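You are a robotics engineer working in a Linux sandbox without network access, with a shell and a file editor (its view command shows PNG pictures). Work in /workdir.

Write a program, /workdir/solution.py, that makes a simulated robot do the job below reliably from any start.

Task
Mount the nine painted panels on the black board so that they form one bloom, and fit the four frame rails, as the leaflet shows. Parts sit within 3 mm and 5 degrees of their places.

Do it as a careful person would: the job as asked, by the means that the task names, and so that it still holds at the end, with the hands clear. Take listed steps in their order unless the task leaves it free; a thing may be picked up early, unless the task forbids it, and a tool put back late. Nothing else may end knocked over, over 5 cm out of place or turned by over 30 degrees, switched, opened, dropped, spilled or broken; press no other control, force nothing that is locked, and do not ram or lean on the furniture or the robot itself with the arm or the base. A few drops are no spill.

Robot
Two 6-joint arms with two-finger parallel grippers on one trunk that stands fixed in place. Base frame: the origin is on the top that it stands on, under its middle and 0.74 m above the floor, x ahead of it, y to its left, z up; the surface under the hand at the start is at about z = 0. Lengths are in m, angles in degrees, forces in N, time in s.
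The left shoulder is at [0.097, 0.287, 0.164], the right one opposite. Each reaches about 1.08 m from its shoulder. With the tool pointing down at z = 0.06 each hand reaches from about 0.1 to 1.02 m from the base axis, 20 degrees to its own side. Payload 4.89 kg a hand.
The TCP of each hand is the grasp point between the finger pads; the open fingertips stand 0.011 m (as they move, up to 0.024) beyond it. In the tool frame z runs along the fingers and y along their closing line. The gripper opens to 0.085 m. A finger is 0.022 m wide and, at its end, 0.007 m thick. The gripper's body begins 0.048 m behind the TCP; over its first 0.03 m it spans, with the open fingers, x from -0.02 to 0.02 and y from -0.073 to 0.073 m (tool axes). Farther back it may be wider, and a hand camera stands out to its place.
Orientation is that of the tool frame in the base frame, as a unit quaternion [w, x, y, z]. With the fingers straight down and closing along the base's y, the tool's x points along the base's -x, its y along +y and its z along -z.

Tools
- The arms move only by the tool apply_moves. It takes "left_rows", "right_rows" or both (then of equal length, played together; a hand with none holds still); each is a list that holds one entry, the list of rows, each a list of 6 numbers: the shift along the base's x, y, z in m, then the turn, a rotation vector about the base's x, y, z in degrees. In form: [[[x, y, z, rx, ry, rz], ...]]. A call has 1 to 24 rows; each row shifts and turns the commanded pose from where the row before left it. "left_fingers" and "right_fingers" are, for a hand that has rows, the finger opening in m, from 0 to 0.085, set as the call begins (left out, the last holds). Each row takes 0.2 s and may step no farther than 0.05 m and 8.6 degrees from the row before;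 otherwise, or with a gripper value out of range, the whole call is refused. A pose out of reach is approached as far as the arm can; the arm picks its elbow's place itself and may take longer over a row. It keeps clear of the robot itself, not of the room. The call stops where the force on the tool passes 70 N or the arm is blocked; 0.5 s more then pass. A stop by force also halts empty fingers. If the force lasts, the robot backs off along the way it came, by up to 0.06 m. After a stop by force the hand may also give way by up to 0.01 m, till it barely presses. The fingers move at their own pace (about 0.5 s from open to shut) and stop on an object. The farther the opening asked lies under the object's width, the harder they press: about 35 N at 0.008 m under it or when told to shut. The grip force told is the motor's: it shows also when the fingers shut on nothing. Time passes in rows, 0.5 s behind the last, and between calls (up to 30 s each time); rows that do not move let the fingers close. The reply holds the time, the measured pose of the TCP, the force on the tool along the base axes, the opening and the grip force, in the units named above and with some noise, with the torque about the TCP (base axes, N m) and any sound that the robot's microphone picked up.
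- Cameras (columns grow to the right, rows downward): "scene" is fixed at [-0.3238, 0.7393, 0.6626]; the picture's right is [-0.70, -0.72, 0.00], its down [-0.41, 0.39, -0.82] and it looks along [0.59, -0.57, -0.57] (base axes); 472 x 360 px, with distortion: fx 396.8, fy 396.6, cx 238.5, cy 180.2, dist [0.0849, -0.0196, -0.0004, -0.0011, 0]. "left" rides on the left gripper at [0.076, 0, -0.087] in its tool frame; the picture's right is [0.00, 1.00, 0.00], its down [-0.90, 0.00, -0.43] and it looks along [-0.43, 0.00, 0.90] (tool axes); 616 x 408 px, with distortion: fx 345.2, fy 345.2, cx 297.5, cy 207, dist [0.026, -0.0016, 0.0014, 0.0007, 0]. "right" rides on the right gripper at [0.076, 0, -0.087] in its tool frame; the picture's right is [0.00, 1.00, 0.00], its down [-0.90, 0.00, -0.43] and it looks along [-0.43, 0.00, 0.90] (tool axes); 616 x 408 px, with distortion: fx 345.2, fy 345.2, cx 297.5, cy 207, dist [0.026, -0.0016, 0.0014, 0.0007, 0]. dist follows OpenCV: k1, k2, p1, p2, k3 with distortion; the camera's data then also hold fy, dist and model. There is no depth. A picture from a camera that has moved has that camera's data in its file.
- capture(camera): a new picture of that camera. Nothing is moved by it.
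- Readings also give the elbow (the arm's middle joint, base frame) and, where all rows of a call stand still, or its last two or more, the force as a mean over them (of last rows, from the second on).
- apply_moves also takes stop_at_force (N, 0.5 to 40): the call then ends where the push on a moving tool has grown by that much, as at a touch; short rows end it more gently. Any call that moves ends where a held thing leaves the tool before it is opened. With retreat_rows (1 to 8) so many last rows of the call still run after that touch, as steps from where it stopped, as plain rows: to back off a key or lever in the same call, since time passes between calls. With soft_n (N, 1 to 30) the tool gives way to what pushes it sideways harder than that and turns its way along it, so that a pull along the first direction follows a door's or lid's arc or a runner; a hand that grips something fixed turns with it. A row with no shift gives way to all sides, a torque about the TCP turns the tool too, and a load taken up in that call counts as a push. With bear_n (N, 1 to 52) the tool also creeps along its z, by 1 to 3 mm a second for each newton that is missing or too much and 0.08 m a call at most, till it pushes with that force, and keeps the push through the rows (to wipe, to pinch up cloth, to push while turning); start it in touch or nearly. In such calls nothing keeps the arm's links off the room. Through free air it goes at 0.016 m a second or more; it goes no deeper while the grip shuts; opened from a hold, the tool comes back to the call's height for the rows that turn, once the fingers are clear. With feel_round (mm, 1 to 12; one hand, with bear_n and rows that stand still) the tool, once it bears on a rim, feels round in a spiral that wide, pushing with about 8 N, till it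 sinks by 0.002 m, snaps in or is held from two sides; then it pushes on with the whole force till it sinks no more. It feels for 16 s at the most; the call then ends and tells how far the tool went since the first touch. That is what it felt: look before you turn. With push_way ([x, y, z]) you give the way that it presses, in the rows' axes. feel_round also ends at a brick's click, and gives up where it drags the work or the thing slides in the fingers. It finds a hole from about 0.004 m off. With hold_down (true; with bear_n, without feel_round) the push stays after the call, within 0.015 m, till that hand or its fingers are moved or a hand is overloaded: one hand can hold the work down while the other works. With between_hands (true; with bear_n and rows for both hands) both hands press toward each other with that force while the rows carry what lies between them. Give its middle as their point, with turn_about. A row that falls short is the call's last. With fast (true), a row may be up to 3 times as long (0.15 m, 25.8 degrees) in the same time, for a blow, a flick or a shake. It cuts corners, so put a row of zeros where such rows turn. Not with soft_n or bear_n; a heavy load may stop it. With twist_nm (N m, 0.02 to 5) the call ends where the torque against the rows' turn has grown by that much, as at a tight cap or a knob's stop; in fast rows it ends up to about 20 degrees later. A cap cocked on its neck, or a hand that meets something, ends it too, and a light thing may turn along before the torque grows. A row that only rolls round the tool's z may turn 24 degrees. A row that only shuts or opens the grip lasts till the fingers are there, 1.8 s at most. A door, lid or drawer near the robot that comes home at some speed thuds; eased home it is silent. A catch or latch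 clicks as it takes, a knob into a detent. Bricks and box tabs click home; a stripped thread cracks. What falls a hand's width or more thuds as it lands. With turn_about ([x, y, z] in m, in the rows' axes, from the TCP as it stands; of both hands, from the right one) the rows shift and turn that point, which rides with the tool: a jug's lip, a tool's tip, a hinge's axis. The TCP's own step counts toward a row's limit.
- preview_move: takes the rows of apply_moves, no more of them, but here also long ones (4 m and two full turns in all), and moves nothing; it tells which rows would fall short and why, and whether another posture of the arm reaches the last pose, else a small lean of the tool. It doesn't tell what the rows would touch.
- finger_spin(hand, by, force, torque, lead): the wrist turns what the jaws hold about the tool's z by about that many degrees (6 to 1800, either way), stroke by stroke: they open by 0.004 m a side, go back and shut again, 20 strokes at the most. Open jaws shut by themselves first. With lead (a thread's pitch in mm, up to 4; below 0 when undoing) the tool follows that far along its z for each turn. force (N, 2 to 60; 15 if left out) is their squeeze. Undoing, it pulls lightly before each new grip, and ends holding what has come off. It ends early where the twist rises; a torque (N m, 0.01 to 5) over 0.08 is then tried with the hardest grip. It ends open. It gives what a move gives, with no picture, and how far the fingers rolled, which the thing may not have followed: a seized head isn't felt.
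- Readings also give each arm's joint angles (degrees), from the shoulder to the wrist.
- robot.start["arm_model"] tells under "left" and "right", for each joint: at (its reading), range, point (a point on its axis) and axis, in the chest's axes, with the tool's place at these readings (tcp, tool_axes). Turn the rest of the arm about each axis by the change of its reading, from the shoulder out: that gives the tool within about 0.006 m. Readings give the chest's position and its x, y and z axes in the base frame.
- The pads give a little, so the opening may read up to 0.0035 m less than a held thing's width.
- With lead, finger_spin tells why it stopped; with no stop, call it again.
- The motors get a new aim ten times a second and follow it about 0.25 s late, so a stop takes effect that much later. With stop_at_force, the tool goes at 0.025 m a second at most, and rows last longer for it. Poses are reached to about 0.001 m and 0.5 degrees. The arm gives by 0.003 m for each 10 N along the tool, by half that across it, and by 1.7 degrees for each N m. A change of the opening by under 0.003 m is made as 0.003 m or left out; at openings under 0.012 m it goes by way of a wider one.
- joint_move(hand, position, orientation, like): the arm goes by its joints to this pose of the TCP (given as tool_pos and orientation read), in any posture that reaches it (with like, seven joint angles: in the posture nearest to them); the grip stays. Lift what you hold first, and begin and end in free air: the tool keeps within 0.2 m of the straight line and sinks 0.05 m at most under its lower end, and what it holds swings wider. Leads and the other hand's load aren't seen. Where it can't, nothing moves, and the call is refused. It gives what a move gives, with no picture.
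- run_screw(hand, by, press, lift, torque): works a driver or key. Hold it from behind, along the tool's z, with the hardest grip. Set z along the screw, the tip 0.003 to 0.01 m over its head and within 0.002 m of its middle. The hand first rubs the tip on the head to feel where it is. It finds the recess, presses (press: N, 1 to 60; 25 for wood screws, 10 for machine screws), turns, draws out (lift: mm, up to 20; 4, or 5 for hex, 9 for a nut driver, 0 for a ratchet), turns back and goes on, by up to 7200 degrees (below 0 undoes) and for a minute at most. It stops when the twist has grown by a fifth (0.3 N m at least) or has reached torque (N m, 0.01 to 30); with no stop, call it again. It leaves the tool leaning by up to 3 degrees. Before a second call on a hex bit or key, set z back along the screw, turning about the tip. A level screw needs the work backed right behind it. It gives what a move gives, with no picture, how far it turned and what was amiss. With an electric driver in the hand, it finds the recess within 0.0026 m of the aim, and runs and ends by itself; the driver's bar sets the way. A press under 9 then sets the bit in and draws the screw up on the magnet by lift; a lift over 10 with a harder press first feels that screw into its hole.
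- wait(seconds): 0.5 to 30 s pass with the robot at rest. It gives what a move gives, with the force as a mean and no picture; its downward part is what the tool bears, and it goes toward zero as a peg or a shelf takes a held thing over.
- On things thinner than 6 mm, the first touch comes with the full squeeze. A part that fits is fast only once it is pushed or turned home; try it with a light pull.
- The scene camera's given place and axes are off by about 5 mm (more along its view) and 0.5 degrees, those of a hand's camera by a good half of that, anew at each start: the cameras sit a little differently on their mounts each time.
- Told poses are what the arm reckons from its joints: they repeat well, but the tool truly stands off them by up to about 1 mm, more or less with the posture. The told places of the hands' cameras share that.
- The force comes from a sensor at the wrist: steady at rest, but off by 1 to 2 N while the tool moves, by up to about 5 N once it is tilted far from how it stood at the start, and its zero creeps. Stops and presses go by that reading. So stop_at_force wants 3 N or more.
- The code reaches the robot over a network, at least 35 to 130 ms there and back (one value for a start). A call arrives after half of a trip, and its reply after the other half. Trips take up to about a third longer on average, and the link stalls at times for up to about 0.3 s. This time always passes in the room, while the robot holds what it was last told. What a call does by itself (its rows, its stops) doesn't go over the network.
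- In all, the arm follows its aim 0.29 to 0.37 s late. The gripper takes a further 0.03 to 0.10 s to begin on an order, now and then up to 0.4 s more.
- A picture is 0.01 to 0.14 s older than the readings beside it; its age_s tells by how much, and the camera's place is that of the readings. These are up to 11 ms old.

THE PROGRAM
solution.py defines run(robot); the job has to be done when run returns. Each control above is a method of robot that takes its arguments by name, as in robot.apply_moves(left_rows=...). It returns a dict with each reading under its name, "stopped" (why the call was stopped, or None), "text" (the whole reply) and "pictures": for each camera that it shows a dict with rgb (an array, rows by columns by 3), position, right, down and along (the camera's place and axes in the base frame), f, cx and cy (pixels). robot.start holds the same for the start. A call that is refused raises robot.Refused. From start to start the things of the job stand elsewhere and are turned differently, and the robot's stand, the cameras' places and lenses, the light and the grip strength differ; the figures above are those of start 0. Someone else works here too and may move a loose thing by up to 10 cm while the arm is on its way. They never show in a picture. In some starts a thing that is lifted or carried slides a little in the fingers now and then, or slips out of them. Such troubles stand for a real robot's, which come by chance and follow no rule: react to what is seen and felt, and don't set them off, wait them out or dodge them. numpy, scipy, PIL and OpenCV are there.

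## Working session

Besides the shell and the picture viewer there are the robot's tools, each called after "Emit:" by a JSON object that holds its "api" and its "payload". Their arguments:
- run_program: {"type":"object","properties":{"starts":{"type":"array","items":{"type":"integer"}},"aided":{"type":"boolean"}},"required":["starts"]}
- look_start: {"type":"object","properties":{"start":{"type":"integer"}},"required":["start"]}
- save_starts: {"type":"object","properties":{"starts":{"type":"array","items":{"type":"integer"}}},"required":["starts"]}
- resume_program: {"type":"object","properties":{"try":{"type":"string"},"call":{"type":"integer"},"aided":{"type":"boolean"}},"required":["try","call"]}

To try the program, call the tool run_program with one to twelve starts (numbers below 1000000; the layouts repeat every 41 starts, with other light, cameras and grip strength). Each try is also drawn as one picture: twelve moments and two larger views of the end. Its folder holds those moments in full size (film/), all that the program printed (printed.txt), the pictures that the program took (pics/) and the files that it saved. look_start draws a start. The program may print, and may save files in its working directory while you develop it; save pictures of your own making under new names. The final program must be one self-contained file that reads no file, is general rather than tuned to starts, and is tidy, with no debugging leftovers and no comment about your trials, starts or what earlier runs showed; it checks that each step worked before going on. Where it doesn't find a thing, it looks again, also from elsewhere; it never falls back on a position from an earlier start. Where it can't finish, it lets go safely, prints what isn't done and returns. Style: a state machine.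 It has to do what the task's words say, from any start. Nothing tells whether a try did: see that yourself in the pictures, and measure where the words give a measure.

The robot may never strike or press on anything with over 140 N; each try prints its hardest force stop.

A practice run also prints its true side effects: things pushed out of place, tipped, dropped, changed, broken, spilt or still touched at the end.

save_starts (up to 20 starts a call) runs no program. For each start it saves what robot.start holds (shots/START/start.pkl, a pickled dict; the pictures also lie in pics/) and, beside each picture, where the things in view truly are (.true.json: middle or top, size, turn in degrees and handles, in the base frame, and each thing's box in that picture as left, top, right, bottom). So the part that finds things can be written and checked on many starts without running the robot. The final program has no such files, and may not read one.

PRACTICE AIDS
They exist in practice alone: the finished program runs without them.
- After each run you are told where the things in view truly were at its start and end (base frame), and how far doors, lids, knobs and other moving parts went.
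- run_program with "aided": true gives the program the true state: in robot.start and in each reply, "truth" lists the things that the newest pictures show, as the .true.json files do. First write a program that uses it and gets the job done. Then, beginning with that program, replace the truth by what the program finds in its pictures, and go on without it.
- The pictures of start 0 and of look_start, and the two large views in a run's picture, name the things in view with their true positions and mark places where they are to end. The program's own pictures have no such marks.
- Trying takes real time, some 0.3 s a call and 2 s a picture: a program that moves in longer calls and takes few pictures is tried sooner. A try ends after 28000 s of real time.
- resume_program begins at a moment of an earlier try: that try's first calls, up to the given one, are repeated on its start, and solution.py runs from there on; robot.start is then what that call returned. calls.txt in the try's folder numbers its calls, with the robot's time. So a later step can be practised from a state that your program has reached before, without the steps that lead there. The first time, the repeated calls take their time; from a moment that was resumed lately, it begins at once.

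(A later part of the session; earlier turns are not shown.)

```bash
cd /workdir && cat src/c_vision.py src/d_arm.py
```

```text
# ---------------------------------------------------------------- vision

def sample(image, pixels):
    """Image values at pixel positions of any shape; zero outside."""
    flat = np.asarray(pixels, np.float32).reshape(-1, 2)
    padded = np.pad(flat, ((0, -len(flat) % 1024 if len(flat) else 1024), (0, 0))).reshape(-1, 1024, 2)
    values = cv2.remap(image, padded, None, cv2.INTER_LINEAR)
    return values.reshape((-1,) + image.shape[2:])[:len(flat)].reshape(pixels.shape[:-1] + image.shape[2:])


def colour_features(rgb):
    """Log brightness and two axes of chromaticity, scaled so that one is a clear difference."""
    rgb = np.asarray(rgb, np.float32)
    red, green, blue = np.moveaxis(rgb, -1, 0)
    total = red + green + blue + 45
    return np.stack([np.log(total) / 0.3, (red - green) / total / 0.07,
                     (red + green - 2 * blue) / total / 0.13], -1).astype(np.float32)


def finger_solids(opening):
    """Pads and links of the fingers in the tool frame, as the hand camera sees them."""
    tip, inner = tip_reach(opening), opening / 2
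    solids = []
    for side in (-1, 1):
        slab = lambda x, ys, z: grid((-x, x), side * np.array(ys), (z,))
        solids += [Solid.around(np.vstack([slab(0.011, (inner, inner + 0.007), z) for z in (tip, tip - 0.0375)])),
                   Solid.around(np.vstack([slab(0.008, (inner + 0.007, inner + 0.0135), tip - 0.006),
                                           slab(0.008, (inner, inner + 0.016), tip - 0.04)])),
                   Solid.around(np.vstack([slab(0.015, (inner, inner + 0.014), tip - 0.037),
                                           slab(0.015, (inner + 0.02, inner + 0.034), tip - 0.044),
                                           slab(0.02, (0.008 + inner / 4, 0.07), -0.055)]))]
    return solids


class View:
    """One picture of a hand camera, undistorted, with the layers that the fitting reads."""

    def __init__(self, picture, arm, links=np.zeros((0, 2, 3)), link_radii=np.zeros(0)):
        self.arm = arm
        self.links, self.link_radii = links, link_radii
        self.tool, self.opening = arm.pose, arm.opening
        self.lens = np.array([[picture["f"], 0, picture["cx"]], [0, picture["fy"], picture["cy"]], [0, 0, 1]])
        raw = np.asarray(picture["rgb"], np.float32)
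        maps = cv2.initUndistortRectifyMap(self.lens, np.array(picture["dist"], float), None, self.lens,
                                           raw.shape[1::-1], cv2.CV_32FC1)
        self.rgb = cv2.remap(raw, *maps, cv2.INTER_CUBIC, borderMode=cv2.BORDER_REPLICATE).clip(0, 255)
        self.balance = np.ones(3, np.float32)
        self.clear = self.finger_mask()
        self.layers = {}

    @property
    def frame(self):
        return self.tool @ self.arm.mount

    def project(self, points, frames=np.eye(4)):
        """Pixels of points that are given in one frame, or in each of a stack of frames."""
        matrices = (self.lens @ (inverse(self.frame) @ frames)[..., :3, :]).astype(np.float32)
        rays = np.float32(points) @ np.swapaxes(matrices[..., :3], -1, -2) + matrices[..., None, :, 3]
        return rays[..., :2] / np.maximum(rays[..., 2:], 1e-3)

    def finger_mask(self):
        """One where the picture shows the scene, zero on the fingers and the border."""
        mask = np.zeros(self.rgb.shape[:2], np.float32)
        mask[3:-3, 3:-3] = 1
        for solid in finger_solids(self.opening):
            outline = cv2.convexHull(self.project(solid.corners, self.tool)).round().astype(np.int32)
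            cv2.fillConvexPoly(mask, outline, 0)
            cv2.polylines(mask, [outline], True, 0, 7 if self.arm.board is not None else 25)
        return mask

    def cover(self, solid):
        """Lets what shows of this solid count next to nothing, since parts may lie under it."""
        if apply(inverse(self.frame), solid.corners)[:, 2].min() > 0.02:
            outline = cv2.convexHull(self.project(solid.corners)).round().astype(np.int32)
            self.clear = np.minimum(self.clear, cv2.fillConvexPoly(np.ones_like(self.clear), outline, 0.02))

    def table_colour(self):
        """Median colour of the bare table, or None where too little of it shows."""
        pixels = cv2.blur(self.rgb, (5, 5))[self.clear > 0][::7]
        features, table = colour_features(pixels), colour_features(TABLE_RGB)
        chosen = (norm(features[:, 1:] - table[1:]) < 1.0) & (np.abs(features[:, 0] - table[0]) < 2.0)
        if chosen.mean() < 0.15:
            return None
        middle = np.median(features[chosen], 0)
        return np.median(pixels[chosen & (norm((features - middle) * [0.5, 2, 2]) < 1)], 0)

    def layer(self, kind, blur):
        """Colour features, or strength and doubled direction of edges, blurred by about so many pixels."""
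        level = int(np.clip(round(2 * np.log2(max(blur, 0.1))), -1, 8))
        if (kind, level) not in self.layers:
            sigma = 2 ** (level / 2)
            rgb = self.rgb * self.balance
            if kind == "colour":
                result = colour_features(cv2.GaussianBlur(rgb, (0, 0), sigma))
            else:
                soft = np.sqrt(cv2.GaussianBlur(rgb, (0, 0), 0.8) + 10)
                dx, dy = (cv2.Sobel(soft, cv2.CV_32F, *order) / 8 for order in ((1, 0), (0, 1)))
                xx, yy, xy = dot(dx, dx), dot(dy, dy), dot(dx, dy)
                result = np.dstack([xx - yy, 2 * xy]) / (xx + yy + 0.25 ** 2)[..., None]
                result = cv2.GaussianBlur(result, (0, 0), sigma) * np.float32(np.hypot(1, sigma / 1.3))
            self.layers[kind, level] = result
        return self.layers[kind, level]

    def pixels_per_metre(self, point):
        return self.lens[0, 0] / norm(point - self.frame[:3, 3])

    def sees(self, points, solids=()):
        """Which points, given in the base frame, lie in the picture and are not hidden."""
        eye = self.frame[:3, 3]
        seen = sample(self.clear, self.project(points)) > 0.99
        seen[seen] = in_sight(np.broadcast_to(eye, points[seen].shape), points[seen], self.links, self.link_radii)
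        for solid in solids:
            seen[seen] = ~solid.hides(points[seen], eye)
        return seen


def in_sight(eyes, points, links, radii):
    """Which lines of sight pass all the robot's links."""
    return (segment_distances(np.stack([eyes, points], 1), links) > radii).all(1)


def eyes_in(view, frames):
    """The camera's place in each of a stack of frames."""
    return np.einsum("nji,nj->ni", frames[:, :3, :3], view.frame[:3, 3] - frames[:, :3, 3])


def facing(eyes, points, normals):
    return eyes @ normals.T > dot(points, normals)


def edge_weights(model, eyes):
    first, second = (facing(eyes, model.edge_points, model.edge_normals[:, i]) for i in (0, 1))
    return (first ^ second) + model.crease_weight * (first & second)


def unhidden(view, model, frame, others):
    """Which skin points and edge points no solid hides, be it the model's own or another."""
    solids = [solid.at(frame) for solid in model.solids] + list(others)
    eye = view.frame[:3, 3]
    result = []
    for points in (apply(frame, model.skin_points), apply(frame, model.edge_points)):
        hidden = [solid.hides(points, eye) for solid in solids]
        result.append(np.flatnonzero(~np.any(hidden, 0)))
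    return result


def colour_match(view, model, frames, blur, chosen):
    """For each pose: likeness of the colours, correlation of the pattern, and the share in view."""
    points = model.skin_points[chosen]
    pixels = view.project(points, frames)
    squareness = np.clip(dot(unit(eyes_in(view, frames)[:, None] - points), model.skin_normals[chosen]) / 0.3, 0, 1)
    weights = sample(view.clear, pixels)
    shown = dot(weights > 0.01, squareness) / np.maximum(squareness.sum(1), 0.08 * len(points))
    weights = weights * squareness
    weights = (weights / (weights.sum(1, keepdims=True) + 1e-6))[..., None].astype(np.float32)
    scale = view.pixels_per_metre(frames[:, :3, 3].mean(0))
    seen = sample(view.layer("colour", blur * scale), pixels)
    wanted = model.skin_colours[np.abs(PAINT_BLURS - np.hypot(blur, 1 / scale)).argmin(), chosen]
    misfit = seen - wanted
    mean = lambda shares, values: (np.swapaxes(shares, 1, 2) @ values) / (shares.sum(1, keepdims=True) + 1e-6)
    allowed = np.float32([2.0, 0.3, 0.3]) + np.float32([0, 0.12, 0.12]) * np.abs(wanted.mean(0))
    misfit -= np.clip(mean(weights / (1 + np.maximum(misfit[..., :1], 0) ** 2), misfit), -allowed, allowed)
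    glint = np.clip(misfit[..., :1] - 0.5, 0, 1) * (dot(misfit[..., 1:], wanted[:, 1:]) < 0)[..., None]
    closeness = 1 / (1 + dot(misfit, misfit) / model.mottle ** 2)[..., None]
    likeness = mean(weights * (1 - 0.7 * glint), closeness)[:, 0, 0]
    if not model.patterned:
        return likeness, likeness, shown
    trust = weights * np.sqrt(closeness) * (1 - 0.95 * glint)
    seen, wanted = seen - mean(trust, seen), wanted - mean(trust, wanted)
    products = [dot(trust[..., 0], dot(a, b)) for a, b in ((seen, wanted), (seen, seen), (wanted, wanted))]
    return likeness, products[0] / np.sqrt((products[1] + 0.01) * (products[2] + 0.01)), shown


def edge_match(view, model, frames, blur, chosen):
    """For each pose: how well edges in the picture run along the model's, from -1 to about 1."""
    points = model.edge_points[chosen]
    pixels = view.project(points, frames)
    ways = unit(view.project(points + 0.002 * model.edge_ways[chosen], frames) - pixels)
    weights = sample(view.clear, pixels) * edge_weights(model, eyes_in(view, frames))[:, chosen]
    seen = sample(view.layer("edge", blur * view.pixels_per_metre(frames[:, :3, 3].mean(0))), pixels)
    agreement = seen[..., 0] * (ways[..., 1] ** 2 - ways[..., 0] ** 2) - seen[..., 1] * 2 * ways[..., 0] * ways[..., 1]
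    return dot(weights, np.minimum(agreement, 1)) / (weights.sum(1) + 2)


def match(view, model, frames, blur, chosen, least_shown=0.6):
    """Score, up to about one, of each pose of the model in the picture."""
    likeness, pattern, shown = colour_match(view, model, frames, blur, chosen[0])
    edges = edge_match(view, model, frames, blur, chosen[1])
    return (0.35 * likeness + 0.3 * pattern + 0.35 * edges) * np.minimum(1, shown / least_shown)


def thinned(indices, count):
    return np.random.default_rng(0).permutation(indices)[:count]


def nudged(frame, steps):
    """The pose moved by steps of (shift, turn), in its own axes."""
    return frame @ pose(steps[..., :3], steps[..., 3:])


def refine(view, model, frame, leeway, others=(), least_shown=0.6, blurs=(0.003, 0.0016, 0.0008), tries=100):
    """Best pose near a guess, by sampling ever closer round it; leeway is per axis of the model."""
    random = np.random.default_rng(0)
    leeway = np.array(leeway, float)
    middle, scatter = np.zeros(6), np.diag(leeway ** 2)
    for blur in blurs:
        chosen = [thinned(indices, 140) for indices in unhidden(view, model, nudged(frame, middle), others)]
        if min(map(len, chosen)) < 8:
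            return frame, 0.0
        scatter += np.diag(np.minimum(leeway, blur * np.r_[1, 1, 1, np.full(3, 50 / norm(model.half))]) ** 2) / 4
        for _ in range(4):
            steps = random.multivariate_normal(middle, scatter, tries, method="eigh")
            steps[0] = middle
            scores = match(view, model, nudged(frame, steps), blur, chosen, least_shown)
            order = np.argsort(0.004 * dot(steps, steps / (leeway ** 2 + 1e-12)) - scores)[:tries // 6]
            offsets = steps[order] - middle
            scatter = 0.25 * scatter + 0.75 * offsets.T @ offsets / len(order)
            middle = steps[order[:tries // 10]].mean(0)
    frame = nudged(frame, middle)
    return frame, float(match(view, model, frame[None], blurs[-1], chosen, least_shown)[0])


def measure_edges(view, model, frame, reach, others=()):
    """Edges in the picture within reach (pixels) of the model's: model points, pixels, normals, weights."""
    chosen = unhidden(view, model, frame, others)[1]
    weights = edge_weights(model, eyes_in(view, frame[None]))[0, chosen]
    points = model.edge_points[chosen]
    pixels = view.project(points, frame)
    ways = unit(view.project(points + 0.002 * model.edge_ways[chosen], frame) - pixels)
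    normals = ways[:, ::-1] * [1, -1]
    offsets = np.arange(-reach - 1, reach + 1.01, 0.25)
    spots = (pixels[:, None, None] + offsets[:, None, None] * normals[:, None, None]
             + np.arange(-2, 3)[:, None] * ways[:, None, None])
    profiles = sample(view.rgb, spots).mean(2)
    slopes = norm(profiles[:, 6:] - profiles[:, :-6])
    offsets = offsets[3:-3]
    best = (slopes * np.exp(-0.5 * (offsets / reach) ** 2))[:, 1:-1].argmax(1) + 1
    near = np.abs(np.arange(len(offsets)) - best[:, None]) <= 5
    strength = (slopes * near).max(1)
    peak = np.maximum(slopes - 0.6 * strength[:, None], 0) * near + 1e-9
    found = peak @ offsets / peak.sum(1)
    good = (weights > 0) & (strength > 7) & (np.abs(found) < reach - 0.4)
    good &= sample(view.clear, spots[:, ::4, 2]).min(1) > 0.99
    weights = weights * np.minimum(1, strength / 30)
    return points[good], (pixels + found[:, None] * normals)[good], normals[good], weights[good]


def edge_misfit(view, camera, frame, edges):
    """Weighted distances, in pixels, from the model's edges to the measured ones."""
    points, pixels, normals, weights = edges
    rays = apply(inverse(camera) @ frame, points) @ view.lens.T
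    return weights * dot(rays[:, :2] / rays[:, 2:] - pixels, normals)


def solve_robustly(misfit, leeway):
    """Parameters that minimise a misfit in pixels with outliers, each held loosely to zero."""
    def terms(values):
        errors = misfit(values * leeway)
        return np.r_[np.sign(errors) * np.sqrt(np.log1p((errors / 0.5) ** 2)), values]
    return least_squares(terms, np.zeros(len(leeway)), method="lm", max_nfev=25 * len(leeway)).x * leeway


def polish(view, model, frame, leeway, others=()):
    """The pose made exact on the edges of the picture."""
    steps = np.zeros(6)
    for reach in (3.0, 2.0):
        edges = measure_edges(view, model, nudged(frame, steps), reach, others)
        steps = solve_robustly(lambda s: edge_misfit(view, view.frame, nudged(frame, s), edges), np.array(leeway))
    return nudged(frame, steps)


def search(view, model, places, turns=None, keep=3, least_shown=0.6):
    """Likely upright poses of the model, best first, with its origin at any of the places."""
    if turns is None:
        turns = np.arange(0, model.turn_range, model.turn_step)
    everything = np.arange(len(model.skin_points)), np.arange(len(model.edge_points))
    turned = pose(turn=turns[:, None] * UP)
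    frames = np.tile(turned, (len(places), 1, 1))
    frames[:, :3, 3] = np.repeat(places, len(turns), 0)
    if not len(frames):
        return []
    likeness, _, shown = colour_match(view, model, frames, 0.003, thinned(everything[0], 14))
    frames = frames[np.argsort(-likeness * np.minimum(1, shown / least_shown))[:2500]]
< truncated lines 286-300 >
...ts length to where its ends fit best."""
    steps = np.outer(np.arange(-0.06, 0.06, 0.0015), np.eye(6)[0])
    chosen = unhidden(view, model, frame, others)
    if min(map(len, chosen)) < 8:
        return frame
    return nudged(frame, steps[match(view, model, nudged(frame, steps), 0.0012, chosen, least_shown).argmax()])


def with_ends(view, model, frame, score, others, telling=min):
    """The score of a long thing's fit, as far as its ends bear it out; an end that is hidden doesn't count."""
    chosen, axis = unhidden(view, model, frame, others)[1], model.half[:2].argmax()
    nearby = nudged(frame, np.outer(np.linspace(-0.002, 0.002, 9), np.eye(6)[axis]))
    scores = []
    for side in (-1, 1):
        at_end = side * model.edge_points[:, axis] > model.half[axis] - 1.3 * RAIL_LAP
        end = chosen[at_end[chosen]]
        if len(end) > at_end.sum() / 4:
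            in_picture = view.sees(apply(frame, model.edge_points[end])).mean() > 0.9
            scores.append(in_picture * edge_match(view, model, nearby, 0.0008, end).max())
    return min(score, (score + telling(scores, default=0.0) + 0.1) / 2)


def laid_flat(view, model, frame):
    """The pose flat on the table that looks most like this one in the picture."""
    eye, top = view.frame[:3, 3], apply(frame, model.half * UP)[0]
    x, y, _ = eye + (top - eye) * (eye[2] - 2 * model.half[2]) / (eye[2] - top[2])
    return flat_pose(x, y, model.half[2], yaw_of(frame))


def edge_evidence(view, model, frame, others=()):
    """Length, in pixels, of the model's edges that the picture bears out, less a share of those it doesn't."""
    shown = unhidden(view, model, frame, others)[1]
    shown = shown[sample(view.clear, view.project(model.edge_points[shown], frame)) > 0.99]
    spans = lambda points: edge_spans(view, model, frame, points)
    points, pixels, _, weights = measure_edges(view, model, frame, 2.5, others)
    hits = np.minimum(1, 2 * weights) * np.exp(-(norm(pixels - view.project(points, frame)) / 1.2) ** 2)
    expected = edge_weights(model, eyes_in(view, frame[None]))[0, shown] ** 2
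    return hits @ spans(points) - 0.35 * expected @ spans(model.edge_points[shown])


def edge_spans(view, model, frame, points):
    """The length in the picture for which each of these edge points stands."""
    distances = norm(points[:, None] - model.edge_points)
    ways = model.edge_ways[distances.argmin(1)]
    steps = np.where((distances > 1e-6) & (np.abs(ways @ model.edge_ways.T) > 0.8), distances, 1).min(1)
    return norm(view.project(points + np.minimum(steps, 0.006)[:, None] * ways, frame) - view.project(points, frame))


def find_in_hand(view, model, first, last):
    """A held part's pose in the tool frame, and its score. It may have slid and swung between the pads."""
    view = copy.copy(view)
    view.clear = np.pad(np.ones_like(view.clear[3:-3, 3:-3]), 3)        # the fingers hide nothing between them
    closing = np.abs(first[1, :3]).round()
    leeway = lambda slide, swing: np.r_[np.where(closing, 0.001, slide), np.where(closing, swing, 0.5)]
    ahead, down, swing = grid(np.arange(-0.024, 0.025, 0.003), np.arange(-0.003, 0.013, 0.003), range(-36, 37, 4)).T
    pads = np.array([0, 0, tip_reach(view.opening) - 0.008])
    frames = view.tool @ pose(np.c_[ahead, 0 * ahead, down] + pads, np.outer(swing, (0, 1, 0))) @ pose(-pads) @ first
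    ends = grid((-model.half[0], model.half[0]), (0,), model.half[2:])
    frames = frames[sample(view.clear, view.project(ends, frames)).max(1) > 0]
    chosen = [thinned(np.arange(len(points)), 140) for points in (model.skin_points, model.edge_points)]
    guesses = []
    if len(frames):
        guesses += best_apart(model, frames, match(view, model, frames, 0.0016, chosen, 0.35), 3, 0.008)
        guesses += best_apart(model, frames, edge_match(view, model, frames, 0.0012, chosen[1]), 4, 0.006)

    def fit(guess, room, bonus):
        frame, score = refine(view, model, guess, room, least_shown=0.35, blurs=(0.0012, 0.0006))
        frame = polish(view, model, frame, room / 2)
        return edge_evidence(view, model, frame) + 300 * score + bonus, frame, score

    fits = [fit(view.tool @ last, leeway(0.0012, 1.5), 60), fit(view.tool @ last, leeway(0.004, 4), 30)]
    fits += [fit(guess, leeway(0.002, 3), 0) for guess in guesses]
    _, frame, score = max(fits, key=lambda each: each[0])
    return inverse(view.tool) @ frame, score


# ---------------------------------------------------------------- the arms

POINTING_DOWN = pose(turn=(0, 180, 0))
CAMERA_MOUNT = pose((0.076, 0, -0.087)) @ pose(turn=(0, -25.5, 0)) @ pose(turn=(0, 0, 90))
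MAX_OPENING = 0.085
UPPER_ARM, FOREARM, WRIST_LINK, TOOL_LENGTH, SIDE_OFFSET = 0.425, 0.392, 0.1, 0.242, 0.134
JOINT_LOW = np.array([-165, -90, 12, -60, 15, -170])
JOINT_HIGH = np.array([165, 107, 161, 265, 165, 170])
# Capsules: base, shoulder, upper arm, elbow, forearm, two wrist links, gripper, knuckles, camera, fingers.
LINK_RADII = np.array([0.095, 0.09, 0.047, 0.064, 0.052, 0.044, 0.07, 0.044, 0.022, 0.016, 0.014])
FIRST_HAND_LINK = 5
ARMS_APART = 0.02                   # what the robot keeps between its arms
PATH_STEP, PATH_TURN = 0.01, 1.85   # between the poses of a planned path; a row covers up to four
POST = np.array([[[0, 0, 0], [0, 0, 0.07]], [[-0.07, 0, 0.09], [0.04, 0, 0.09]], [[0, 0, 0.1], [-0.19, 0, 0.7]]])
POST_RADII = np.array([0.045, 0.02, 0.03])
POST_SOLID = Solid.around(np.vstack([circle(0.057, z, 16) for z in (0, 0.11)]))
BASE_SOLID = Solid.around(np.vstack([circle(0.109, z, 16) for z in (0.03, 0.2)]))       # what the first joint sweeps


def tip_reach(opening):
    """How far the fingertips stand beyond the TCP; they swing out as they close."""
    return np.sqrt(0.05715 ** 2 - (opening / 2 - 0.0052) ** 2) - 0.0325


def hand_balls(opening):
    """The fingers, knuckles, body and camera as balls in the tool frame: middles and radii."""
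    tip, inner = tip_reach(opening), opening / 2
    groups = [(grid((-0.0075, 0, 0.0075), (-inner - 0.0035, inner + 0.0035), (tip - 0.0035, tip - 0.011)), 0.0036),
              (grid((-0.004, 0.004), (-inner - 0.0097, inner + 0.0097), (tip - 0.0098, tip - 0.016)), 0.0038),
              (grid((-0.005, 0.005), (-inner - 0.0075, inner + 0.0075), (tip - 0.022, tip - 0.032)), 0.007),
              (grid((0,), (-inner - 0.012, inner + 0.012), (tip - 0.046,)), 0.014),
              (grid((0,), (-0.035 - inner * 0.45, 0, 0.035 + inner * 0.45), (-0.05, -0.075)), 0.021),
              (grid((0,), (0,), (-0.1, -0.14, -0.18)), 0.045),
              (grid((-0.05,), (0,), (-0.11,)), 0.025),
              (grid((0.08,), (0,), (-0.095,)), 0.024)]
    return np.vstack([g for g, _ in groups]), np.concatenate([np.full(len(g), r) for g, r in groups])


class Arm:
    """One arm: its kinematics, its state as last read, and what the calibration found."""

    def __init__(self, name, start):
        self.name = name
        self.side = 1 if name == "left" else -1
        self.shoulder = np.array(start["arm_model"][name]["point"][0]) + start["chest position"]
        self.base = BASE_SOLID.at(pose(self.shoulder * [1, 1, 0]))
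        self.read(start)
        self.mount = inverse(self.pose) @ camera_pose(start["pictures"][name])      # refined by calibration
        self.board = None               # the board's pose as this arm measures it
        self.balance = np.ones(3)       # the camera's white balance

    def read(self, reply):
        self.pose = pose(reply[self.name + "_tool_pos"])
        self.pose[:3, :3] = Rotation.from_quat(np.roll(reply[self.name + "_orientation"], -1)).as_matrix()
        self.opening = reply[self.name + "_width"]
        self.force = np.array(reply[self.name + "_contact_force"])
        self.torque = np.array(reply[self.name + "_ft_torque"])

    def wrist_frame(self, places, fingers):
        """Heading of the arm's plane, its two level axes, and the direction of the wrist link."""
        reach = places - TOOL_LENGTH * fingers - self.shoulder
        radius = np.maximum(norm(reach[:, :2]), SIDE_OFFSET + 1e-6)
        heading = np.arctan2(reach[:, 1], reach[:, 0]) + self.side * np.arcsin(SIDE_OFFSET / radius)
        outward = np.c_[np.cos(heading), np.sin(heading), np.zeros(len(heading))]
        across = np.cross(UP, outward)
        return heading, outward, across, unit(np.cross(fingers, across))

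    def solve(self, tools, opening=MAX_OPENING):
        """Joint angles and link capsules for a stack of tool poses."""
        places, closing, fingers = tools[:, :3, 3], tools[:, :3, 1], tools[:, :3, 2]
        heading, outward, across, link = self.wrist_frame(places, fingers)
        wrist = places - TOOL_LENGTH * fingers
        hinge = wrist - WRIST_LINK * link
        out, up = dot(hinge - self.shoulder, outward), hinge[:, 2] - self.shoulder[2]
        bend = np.arccos(np.clip((out ** 2 + up ** 2 - UPPER_ARM ** 2 - FOREARM ** 2)
                                 / (2 * UPPER_ARM * FOREARM), -1, 1))
        lift = np.arctan2(out, up) - np.arctan2(FOREARM * np.sin(bend), UPPER_ARM + FOREARM * np.cos(bend))
        ahead = -tools[:, :3, 0]
        joints = np.degrees(np.c_[-self.side * heading, lift, bend,
                                  lift + bend + np.arctan2(link[:, 2], dot(link, outward)),
                                  np.arccos(np.clip(-self.side * dot(fingers, across), -1, 1)),
                                  self.side * np.arctan2(dot(ahead, np.cross(link, fingers)), dot(ahead, link))])
        shoulder = np.broadcast_to(self.shoulder, places.shape)
        elbow = shoulder + UPPER_ARM * (np.sin(lift)[:, None] * outward + np.cos(lift)[:, None] * UP)
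        inward = -self.side * across
        knuckles, camera = places - 0.06 * fingers, (tools @ CAMERA_MOUNT)[:, :3, 3]
        ends = [(shoulder * [1, 1, 0], shoulder), (shoulder, shoulder + 0.142 * inward),
                (shoulder + 0.138 * inward, elbow + 0.138 * inward), (elbow, elbow + 0.138 * inward),
                (elbow, hinge - SIDE_OFFSET * inward), (hinge - SIDE_OFFSET * inward, hinge),
                (hinge + 0.008 * link, wrist), (wrist - 0.024 * fingers, places - 0.08 * fingers),
                (knuckles - 0.05 * closing, knuckles + 0.05 * closing), (camera, camera),
                (places - opening / 2 * closing, places + opening / 2 * closing)]
        return joints, np.array(ends).transpose(2, 0, 1, 3)

    def links(self, tool=None):
        return self.solve((self.pose if tool is None else tool)[None])[1][0]

    def room(self, tools, other_links=None, opening=MAX_OPENING):
        """For each tool pose, the gap to the robot itself; -1 where a joint is out of range."""
        joints, links = self.solve(tools, opening)
        hand = slice(FIRST_HAND_LINK, None)
        pairs = [(hand, links[:, :3], LINK_RADII[:3]), (slice(1, None), POST, POST_RADII)]
        if other_links is not None:
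            pairs.append((slice(1, None), other_links, LINK_RADII + ARMS_APART))
        gaps = [(segment_distances(links[:, mine], theirs) - LINK_RADII[mine, None] - radii).min((1, 2))
                for mine, theirs, radii in pairs]
        in_range = ((joints > JOINT_LOW) & (joints < JOINT_HIGH)).all(1)
        return np.where(in_range, np.min(gaps, 0), -1.0)

    def gap_to(self, tools, other_links):
        """For each tool pose, the gap to the other arm, or to its last links."""
        radii = LINK_RADII[:, None] + LINK_RADII[-len(other_links):]
        return (segment_distances(self.solve(tools)[1], other_links) - radii).min((1, 2))

    def clearance(self, tools, solids, opening, load=None):
        """For each tool pose, the gap from the hand, wrist and load (points in the tool frame) to the solids."""
        middles, radii = hand_balls(opening)
        if load is not None:
            middles, radii = np.vstack([middles, load]), np.r_[radii, np.zeros(len(load))]
        wrist = self.solve(tools)[1][:, 4:8].reshape(len(tools), -1, 3)
        points = np.concatenate([apply(tools, middles), wrist], 1)
        radii = np.r_[radii, np.full(wrist.shape[1], 0.058)]
        gaps = np.full(len(tools), 1.0)
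        low, high = points.min((0, 1)) - 0.1, points.max((0, 1)) + 0.1
        for solid in solids:
            if (solid.corners.max(0) > low).all() and (solid.corners.min(0) < high).all():
                gaps = np.minimum(gaps, (solid.distance(points) - radii).min(1))
        return gaps

    def leg(self, start, end, curved=False):
        """Tool poses along a line, or an arc round the base; the wrist rolls within its range."""
        rolls = self.solve(np.array([start, end]))[0][:, 5]
        offsets = np.array([start[:3, 3], end[:3, 3]]) - self.shoulder
        radii, bearings = norm(offsets[:, :2]), np.arctan2(offsets[:, 1], offsets[:, 0])

        def along(count):
            share = np.linspace(0, 1, count + 1)[:, None]
            blend = lambda a, b: a + share * (b - a)
            places = blend(*offsets)
            if curved:
                places[:, :2] = blend(*radii) * np.c_[np.cos(blend(*bearings)), np.sin(blend(*bearings))]
            places += self.shoulder
            fingers = unit(blend(start[:3, 2], end[:3, 2]))
            link = self.wrist_frame(places, fingers)[3]
            roll = np.radians(self.side * blend(*rolls))
            back = -(np.cos(roll) * link + np.sin(roll) * np.cross(link, fingers))
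            tools = pose(places)
            tools[:, :3, :3] = np.stack([back, np.cross(fingers, back), fingers], -1)
            return tools

        rough = along(12)
        shifts, turns = gap_between(rough[:-1], rough[1:])
        return along(max(1, int(np.ceil(12 * max(shifts.max() / PATH_STEP, turns.max() / PATH_TURN)))))[1:]

    def station(self, bearing, radius, height, roll=0.0):
        """Tool pose that points down at a place given round the arm's base; bearings count outward."""
        bearing = np.radians(self.side * bearing)
        place = self.shoulder * [1, 1, 0] + [radius * np.cos(bearing), radius * np.sin(bearing), height]
        heading = np.degrees(self.wrist_frame(place[None], -UP[None])[0][0])
        return flat_pose(*place, heading + roll) @ POINTING_DOWN


def line(start, end, step=PATH_STEP):
    """Tool poses along a straight line with the shortest turn."""
    shift, turn = end[:3, 3] - start[:3, 3], turn_between(start, end)
    count = max(1, int(np.ceil(max(norm(shift) / step, norm(turn) / (PATH_TURN + 0.2)))))
    share = np.arange(1, count + 1)[:, None] / count
    tools = pose(turn=share * turn) @ start
    tools[:, :3, 3] = start[:3, 3] + share * shift
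    return tools


def rows_along(start, tools):
    before = np.concatenate([start[None], tools[:-1]])
    return np.c_[tools[:, :3, 3] - before[:, :3, 3], turn_between(before, tools)].tolist()


def camera_pose(picture):
    frame = pose(picture["position"])
    frame[:3, :3] = Rotation.from_matrix(np.c_[picture["right"], picture["down"], picture["along"]]).as_matrix()
    return frame
```

```bash
cd /workdir && cat src/e_scene.py
```

```text
# ---------------------------------------------------------------- what lies where

TALLEST, LEAFLET_BERTH = LEAFLET_HEIGHT + 0.01, 0.014
TABLE, UNSEEN = Solid.box((-1, 2), (-2, 2), (-0.1, 0)), Solid.box((-1, 2), (-2, 2), (0, TALLEST))
# From the board's middle: the wall behind the table, and the space of the neighbouring kit's leaflet.
WALL, NEIGHBOUR = Solid.box((0.44, 1), (-2, 2), (0, 2)), Solid.box((0.2, 1), (-2, -0.46), (0, TALLEST))
TABLE_PLACES = grid(spread(-0.06, 0.8, 0.006), spread(-0.7, 1.15, 0.006), (0,))
QUARTERS = pose(turn=np.outer((0, 90, 180, 270), UP))
PANELS, SHORT_RAILS, LONG_RAILS = range(3)      # the leaflet's steps
BOARD_PLAY = np.array([0.0015, 0.0015, 0, 0, 0, 0.7])
BEYOND_DOUBT, FOUND, STILL_THERE = 0.86, 0.68, 0.58     # scores of a match
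UPRIGHT_ODDS, CERTAIN = 40, 150         # of edge evidence


@dataclass(eq=False)
class Seat:
    """A part's place, in the board frame."""
    name: str
    model: Model
    places: list            # more than one where the part fits either way round
    entry: float            # how far above its seat the part meets its block or pins
    step: int               # of the leaflet
    rank: int = 0           # within a step, seats of a lower rank are best filled first
    outward: np.ndarray = None      # for a rail: the side on which it leaves the other rails most room
    part: "Thing" = None
    tries: int = 0


@dataclass(eq=False)
class Thing:
    model: Model
    frame: np.ndarray = None            # where it was last seen
    missing: bool = True
    detail: float = 0.0                 # pixels a metre in the picture that placed it
    tumbled: bool = False               # it may lie at any height and tilt, and on any face
    evidence: dict = field(default_factory=dict)        # for a rail: how well the pictures bear out each model

    def solids(self):
        return [] if self.frame is None else [solid.at(self.frame) for solid in self.model.solids]

    def points(self, frame=None):
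        return apply(self.frame if frame is None else frame, self.model.edge_points)

    def frame_as(self, model):
        return shifted(self.frame, (model.half[2] - self.model.half[2]) * UP)

    def note(self, frame, view):
        self.frame, self.missing, self.detail = frame, False, view.pixels_per_metre(frame[:3, 3])


def kit_seats():
    """The seats in the leaflet's order. Corners go first and the middle last, to leave room for the fingers."""
    panels, short_rail, long_rail = kit_models()
    seats = []
    for (row, column), model in panels.items():
        place = pose((ROWS[row][0], COLUMNS[column][0], BOARD_TOP + PANEL_HEIGHT / 2))
        seats.append(Seat(model.name, model, [place], BLOCK_TOP - BOARD_TOP, PANELS, (row == 1) + (column == 1)))
    height = BOARD_TOP + RAIL_HEIGHT / 2
    for name, side in (("left", 1), ("right", -1)):
        places = [flat_pose(0, side * PINS[1], height, yaw) for yaw in (0, 180)]
        seats.append(Seat(f"{name} short rail", short_rail, places, RAIL_HEIGHT, SHORT_RAILS, outward=side * Y_AXIS))
    for name, side in (("far", 1), ("near", -1)):
        places = [flat_pose(side * PINS[0], 0, height, yaw) for yaw in (90, -90)]
        seats.append(Seat(f"{name} long rail", long_rail, places, RAIL_HEIGHT / 2, LONG_RAILS, outward=side * X_AXIS))
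    return seats


def leeway_for(model, shift, lift=0.0):
    """Leeway that lets the ends of a model move about as far as its middle."""
    swing = np.degrees(np.array([lift, lift, 0.8 * shift]) / np.r_[model.half[1::-1], norm(model.half[:2])])
    return np.r_[shift, shift, lift, np.minimum(swing, 12)]


def is_raised(model, frame):
    return frame[2, 3] > model.half[2] + 0.001 or tilt_of(frame) > 0.5


class Scene:
    """The board, the parts and the things in the way, as the pictures have shown them."""

    def __init__(self, arms):
        self.bases = [arm.base for arm in arms] + [POST_SOLID]
        self.seats = kit_seats()
        self.parts = [Thing(seat.model) for seat in self.seats]
        self.board, self.leaflet, self.clock = Thing(board_model()), Thing(leaflet_model()), Thing(clock_model())
        self.held = None
        self.board_score = 0.0

    def loose(self):
        mounted = [seat.part for seat in self.seats]
        return [part for part in self.parts if part not in mounted and part is not self.held]

    def missing(self):
        return [part for part in self.loose() if part.missing]

    def rail_kinds(self):
        return [seat.model for seat in self.seats if seat.part is None and seat.step != PANELS]

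    def guises(self, part):
        """The models that may show a part: a rail may be of either kind, and what has tumbled may be tipped."""
        kinds = [part.model.kind] if part.model.patterned else dict.fromkeys(self.rail_kinds())
        return [model for kind in kinds for model in [kind] + kind.tipped * part.tumbled]

    def solids(self, *left_out):
        things = [self.board, self.leaflet, self.clock] + self.parts
        return [solid for thing in things if thing not in left_out for solid in thing.solids()]

    def surroundings(self, *left_out):
        """The solids but the leaflet, and the room. Till the leaflet is found, it may stand anywhere."""
        room = [TABLE, UNSEEN] if self.leaflet.missing else [TABLE]
        if not self.board.missing:
            room += [solid.at(pose(self.board.frame[:3, 3])) for solid in (WALL, NEIGHBOUR)]
        return self.solids(self.held, self.leaflet, *left_out) + self.bases + room

    def round_leaflet(self, berth):
        return [solid.grown(berth) for solid in self.leaflet.solids()]

    def obstacles(self, *left_out):
        return self.surroundings(*left_out) + self.round_leaflet(LEAFLET_BERTH)

    def set_board(self, frame):
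        self.board.frame, self.board_score = frame, 1.0
        for seat in self.seats:
            if seat.part is not None:
                seat.part.frame = frame @ seat.places[0]

    def place_board(self, view):
        """Measures where the board has slid to in its cleats, on its own edges and those of the parts on it."""
        things = [self.board] + [seat.part for seat in self.seats if seat.part is not None]
        usual, steps = view.arm.board, np.zeros(6)
        for reach in (4.0, 2.0):
            self.set_board(nudged(usual, steps))
            measured = [(inverse(self.board.frame) @ thing.frame,
                         measure_edges(view, thing.model, thing.frame, reach, self.solids(thing)))
                        for thing in things]
            misfit = lambda s: np.concatenate([edge_misfit(view, view.frame, nudged(usual, s) @ place, edges)
                                               for place, edges in measured])
            steps = solve_robustly(misfit, np.array([0.001, 0.001, 0.0005, 0, 0, 0.3]))
        self.set_board(nudged(usual, np.clip(steps, -BOARD_PLAY, BOARD_PLAY)))

    def observe(self, view):
        """Brings the scene up to date with a picture."""
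        if self.board_score < BEYOND_DOUBT:
            self.find_board(view)
        if self.board.missing:
            return
        ahead, aside, _ = (TABLE_PLACES - self.board.frame[:3, 3]).T
        if self.leaflet.missing:
            behind = TABLE_PLACES[(ahead > 0.2) & (np.abs(aside) < 0.3)]
            self.find_fixture(view, self.leaflet, behind[::2], np.arange(-30.0, 31, 3))
        if self.clock.missing:
            beside = TABLE_PLACES[np.abs(aside) > 0.2]
            in_picture = np.abs(view.project(beside) - view.lens[:2, 2]) < view.lens[:2, 2]
            self.find_fixture(view, self.clock, beside[in_picture.all(1)])
        if not self.clock.missing:
            view.cover(self.clock.solids()[0])
        for part in self.loose():
            if not part.missing:
                self.follow(view, part)
        wanted = self.missing()
        self.find_parts(view, [model.kind for part in wanted for model in self.guises(part)])
        if any(not part.missing and not part.model.patterned for part in wanted):
            self.find_parts(view, self.rail_kinds())        # a rail that lies close beside one just found
        self.find_parts(view, [model for part in wanted for model in part.model.kind.tipped])

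    def find_board(self, view):
        """Keeps the best fit so far. The blocks look much alike a quarter turn on, so all four turns are tried."""
        board, found = self.board, Thing(self.board.model)
        self.find_fixture(view, found, self.likely_places(view, board.model, 0.004, 150))
        for frame, turn in itertools.product([thing.frame for thing in (board, found) if not thing.missing], QUARTERS):
            frame, score = refine(view, board.model, frame @ turn, leeway_for(board.model, 0.005))
            if score > max(FOUND, self.board_score):
                board.note(frame, view)
                self.board_score = score

    def likely_places(self, view, model, blur, count, floor=0.0, explained=()):
        """Places for the origin of a model where the picture has the colour of its middle."""
        radii = np.where(model.skin_normals[:, 2] > 0.5, norm(model.skin_points[:, :2]), np.inf)
        middle = radii < max(0.014, radii.min() + 0.004)
        height = model.skin_points[middle, 2].mean()
        rest = 0 if model is self.board.model else model.half[2]
        tops, eye = TABLE_PLACES + (floor + rest + height) * UP, view.frame[:3, 3]
        if floor > 0:
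            tops = tops[(np.abs(tops - self.board.frame[:3, 3])[:, :2] < BOARD_HALF + 0.02).all(1)]
        tops = tops[(norm(tops - eye) < 0.65) & view.sees(tops, self.leaflet.solids())]
        for solid in explained:
            tops = tops[~solid.hides(eye + (tops - eye) * eye[2] / (eye[2] - tops[:, 2:]), eye, 0.001)]
        if not len(tops):
            return tops
        seen = sample(view.layer("colour", blur * view.pixels_per_metre(tops.mean(0))), view.project(tops))
        difference = norm((seen - model.skin_colours[-1, middle].mean(0)) * [0.4, 1, 1])
        return tops[np.argsort(difference)[:count]] - height * UP

    def find_fixture(self, view, thing, places, turns=None):
        """Notes the best fit, if it is good. The leaflet's front edge only places it if a corner shows too."""
        model, others = thing.model, self.solids(thing, self.board)
        fits = [refine(view, model, frame, leeway_for(model, 0.005), others)
                for frame in search(view, model, places, turns)]
        frame, score = max(fits, key=lambda fit: fit[1], default=(None, 0))
        if score > FOUND and thing is self.leaflet:
            front = apply(frame, model.edge_points[model.edge_points[:, 2] < 0.001])
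            shown = view.sees(front).mean()
            score = score if shown == 1 else with_ends(view, model, frame, score, others, max) * (shown > 0.75)
        if score > FOUND:
            thing.note(frame, view)

    def shown(self, view, part):
        """The share of a part's top that the picture must show."""
        return view.sees(apply(part.frame, part.model.skin_points), self.solids(part)).mean()

    def follow(self, view, part):
        """Checks that a part is still where it was, and places it better if this picture is closer."""
        detail = view.pixels_per_metre(part.frame[:3, 3])
        if detail < 600 or self.shown(view, part) < 0.65:
            return
        leeway = leeway_for(part.model, 0.003, 0.004 * is_raised(part.model, part.frame))
        frame, score = refine(view, part.model, part.frame, leeway, self.solids(part))
        if score < STILL_THERE:
            part.missing = detail > 0.6 * part.detail
        elif detail > 0.8 * part.detail:
            part.note(frame, view)
        if not part.missing and not part.model.patterned and np.ptp(sorted(part.evidence.values())[-2:]) < CERTAIN:
            self.weigh(view, part)

    def find_parts(self, view, models):
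        """Searches the picture for missing parts in these guises; the best fit takes a place."""
        wanted = self.missing()
        others = self.solids(*wanted)
        known = [part for part in self.parts if not part.missing]
        rails = [solid for part in known if not part.model.patterned for solid in part.solids()]
        kin = lambda model: [part for part in self.missing() if model in self.guises(part)]
        fits = []
        for model in filter(kin, dict.fromkeys(models)):
            tumbled = any(part.tumbled for part in kin(model))
            guesses = [part.frame for part in wanted if part.model is model and part.frame is not None
                       and self.shown(view, part) > 0.65]
            for floor in (0, BLOCK_TOP, PIN_TOP)[:3 if tumbled else 1]:
                if model.patterned and not model.is_tipped:
                    guesses += search(view, model, self.likely_places(view, model, 0.008, 600, floor), None, 3, 0.85)
                else:
                    places = self.likely_places(view, model, 0.003, 600, floor, rails if floor == 0 else ())
                    guesses += search(view, model, places, None, 4 if model.is_tipped else 8, 0.85)
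            fits += [(*self.fit(view, model, frame, others, tumbled), model) for frame in guesses]
        taken = [part.frame for part in known]
        for frame, score, model in sorted(fits, key=lambda fit: -fit[1]):
            is_block = model.is_tipped and self.board_shows(view, model, frame)
            if score > FOUND and self.is_vacant(model, frame, taken) and not is_block:
                taken.append(frame)
                shift = lambda part: 9 if part.frame is None else norm(part.frame[:3, 3] - frame[:3, 3])
                part = min(kin(model), key=shift, default=None)
                if part is not None:
                    part.model, part.evidence = model, {}
                    part.note(frame, view)
        for part in wanted:
            if not part.missing and not part.model.patterned:
                self.weigh(view, part)

    def weigh(self, view, rail):
        """Adds what a picture tells of a rail's kind and of the face that it lies on, and sorts the rails anew."""
        others = self.solids(rail)
        for model in self.guises(rail):
            frame, _ = self.fit(view, model, rail.frame_as(model), others, rail.tumbled)
            evidence = edge_evidence(view, model, self.exact(view, model, frame, others), others)
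            rail.evidence[model] = rail.evidence.get(model, 0) + evidence + UPRIGHT_ODDS * (not model.is_tipped)
        rails = [part for part in self.loose() if not part.model.patterned]

        def likeliest(part, kind):
            return max((part.evidence.get(model, 0), -index, model)
                       for index, model in enumerate(self.guises(part)) if model.kind is kind)

        sortings = [list(map(likeliest, rails, kinds)) for kinds in itertools.permutations(self.rail_kinds())]
        for part, (_, _, model) in zip(rails, max(sortings, key=lambda sorting: sum(each[0] for each in sorting))):
            part.frame, part.model = None if part.frame is None else part.frame_as(model), model

    def fit(self, view, model, frame, others, tumbled=False):
        """The best pose near a guess, and its score. A tumbled part is taken to lie flat if it can."""
        leeway = leeway_for(model, 0.004, 0.005 * tumbled)
        if model.patterned:
            frame, score = refine(view, model, frame, leeway, others, least_shown=0.85, tries=100 + 100 * tumbled)
        else:
            frame, _ = refine(view, model, frame, leeway, others, blurs=(0.003, 0.0016))
            frame, score = refine(view, model, slide_along(view, model, frame, others, 0.85), leeway / 2, others, 0.85)
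            score = with_ends(view, model, frame, score, others)
        if tumbled and score > 0.45:
            flat = laid_flat(view, model, frame)
            points = apply(flat, np.vstack([model.edge_points, model.edge_points * [1, 1, 0.55]]))
            gap = min((solid.distance(points).min() for solid in others), default=1)
            if gap > -0.002:
                score -= 0.04 if gap < 0.005 else 0.15          # a tilted part has to lean on something
                return max((frame, score), self.fit(view, model, flat, others), key=lambda fit: fit[1])
        return frame, score

    def fit_in_seat(self, view, part, seat_frame):
        """The pose and score of a part that ought to be in its seat; another pose has to fit clearly better."""
        model, others = part.model, self.solids(part)
        frame, score = refine(view, model, seat_frame, leeway_for(model, 0.001, 0.0004), others)
        if not model.patterned:
            score = with_ends(view, model, frame, score, others)
        loose, loose_score = self.fit(view, model, seat_frame, others, tumbled=True)
        if loose_score > score + 0.03:
            return polish(view, model, loose, leeway_for(model, 0.002, 0.002), others), loose_score
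        return polish(view, model, frame, leeway_for(model, 0.001, 0.0005), others), score

    def is_vacant(self, model, frame, taken):
        """Whether a part could lie there: not where another one does, nor inside the board or the leaflet."""
        inner = apply(frame, model.edge_points * [0.8, 0.6, 0.6])
        parts = [solid.grown(-0.004) for part in self.parts if not part.missing for solid in part.solids()]
        if any(solid.distance(inner).min() < 0 for solid in self.board.solids()[:1] + self.leaflet.solids() + parts):
            return False
        return all((np.abs(apply(inverse(frame), other[:3, 3])) > model.half * [1, 1, 1.3]).any() for other in taken)

    def board_shows(self, view, model, frame):
        """Whether the picture shows edges of the board that a part at this pose would hide."""
        board, cover = self.board, [solid.at(frame).grown(0.001) for solid in model.solids]
        hidden = np.setdiff1d(*(unhidden(view, board.model, board.frame, solids)[1] for solids in ((), cover)))
        return edge_match(view, board.model, board.frame[None], 0.001, hidden)[0] > 0.6

    def exact(self, view, model, frame, others):
        leeway = leeway_for(model, 0.002, 0.003 * is_raised(model, frame)) + [0, 0, 0.0002, 0, 0, 0]
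        return polish(view, model, frame, leeway, others)

    def confirm(self, view, part):
        """Places a part exactly; a panel is also tried in other turns, and on other faces if it has tumbled."""
        others = self.solids(part)
        guesses = [(part.model, part.frame)]
        if part.model.patterned:
            guesses = [(model, part.frame_as(model) @ turn) for model in self.guises(part) for turn in QUARTERS]
        fits = [(*self.fit(view, model, frame, others, part.tumbled), model) for model, frame in guesses]
        frame, score, model = max(fits, key=lambda fit: fit[1] + 0.03 * (fit[2] is part.model))
        if score > FOUND:
            part.frame, part.model = frame, model
        part.frame = self.exact(view, part.model, part.frame, others)
```

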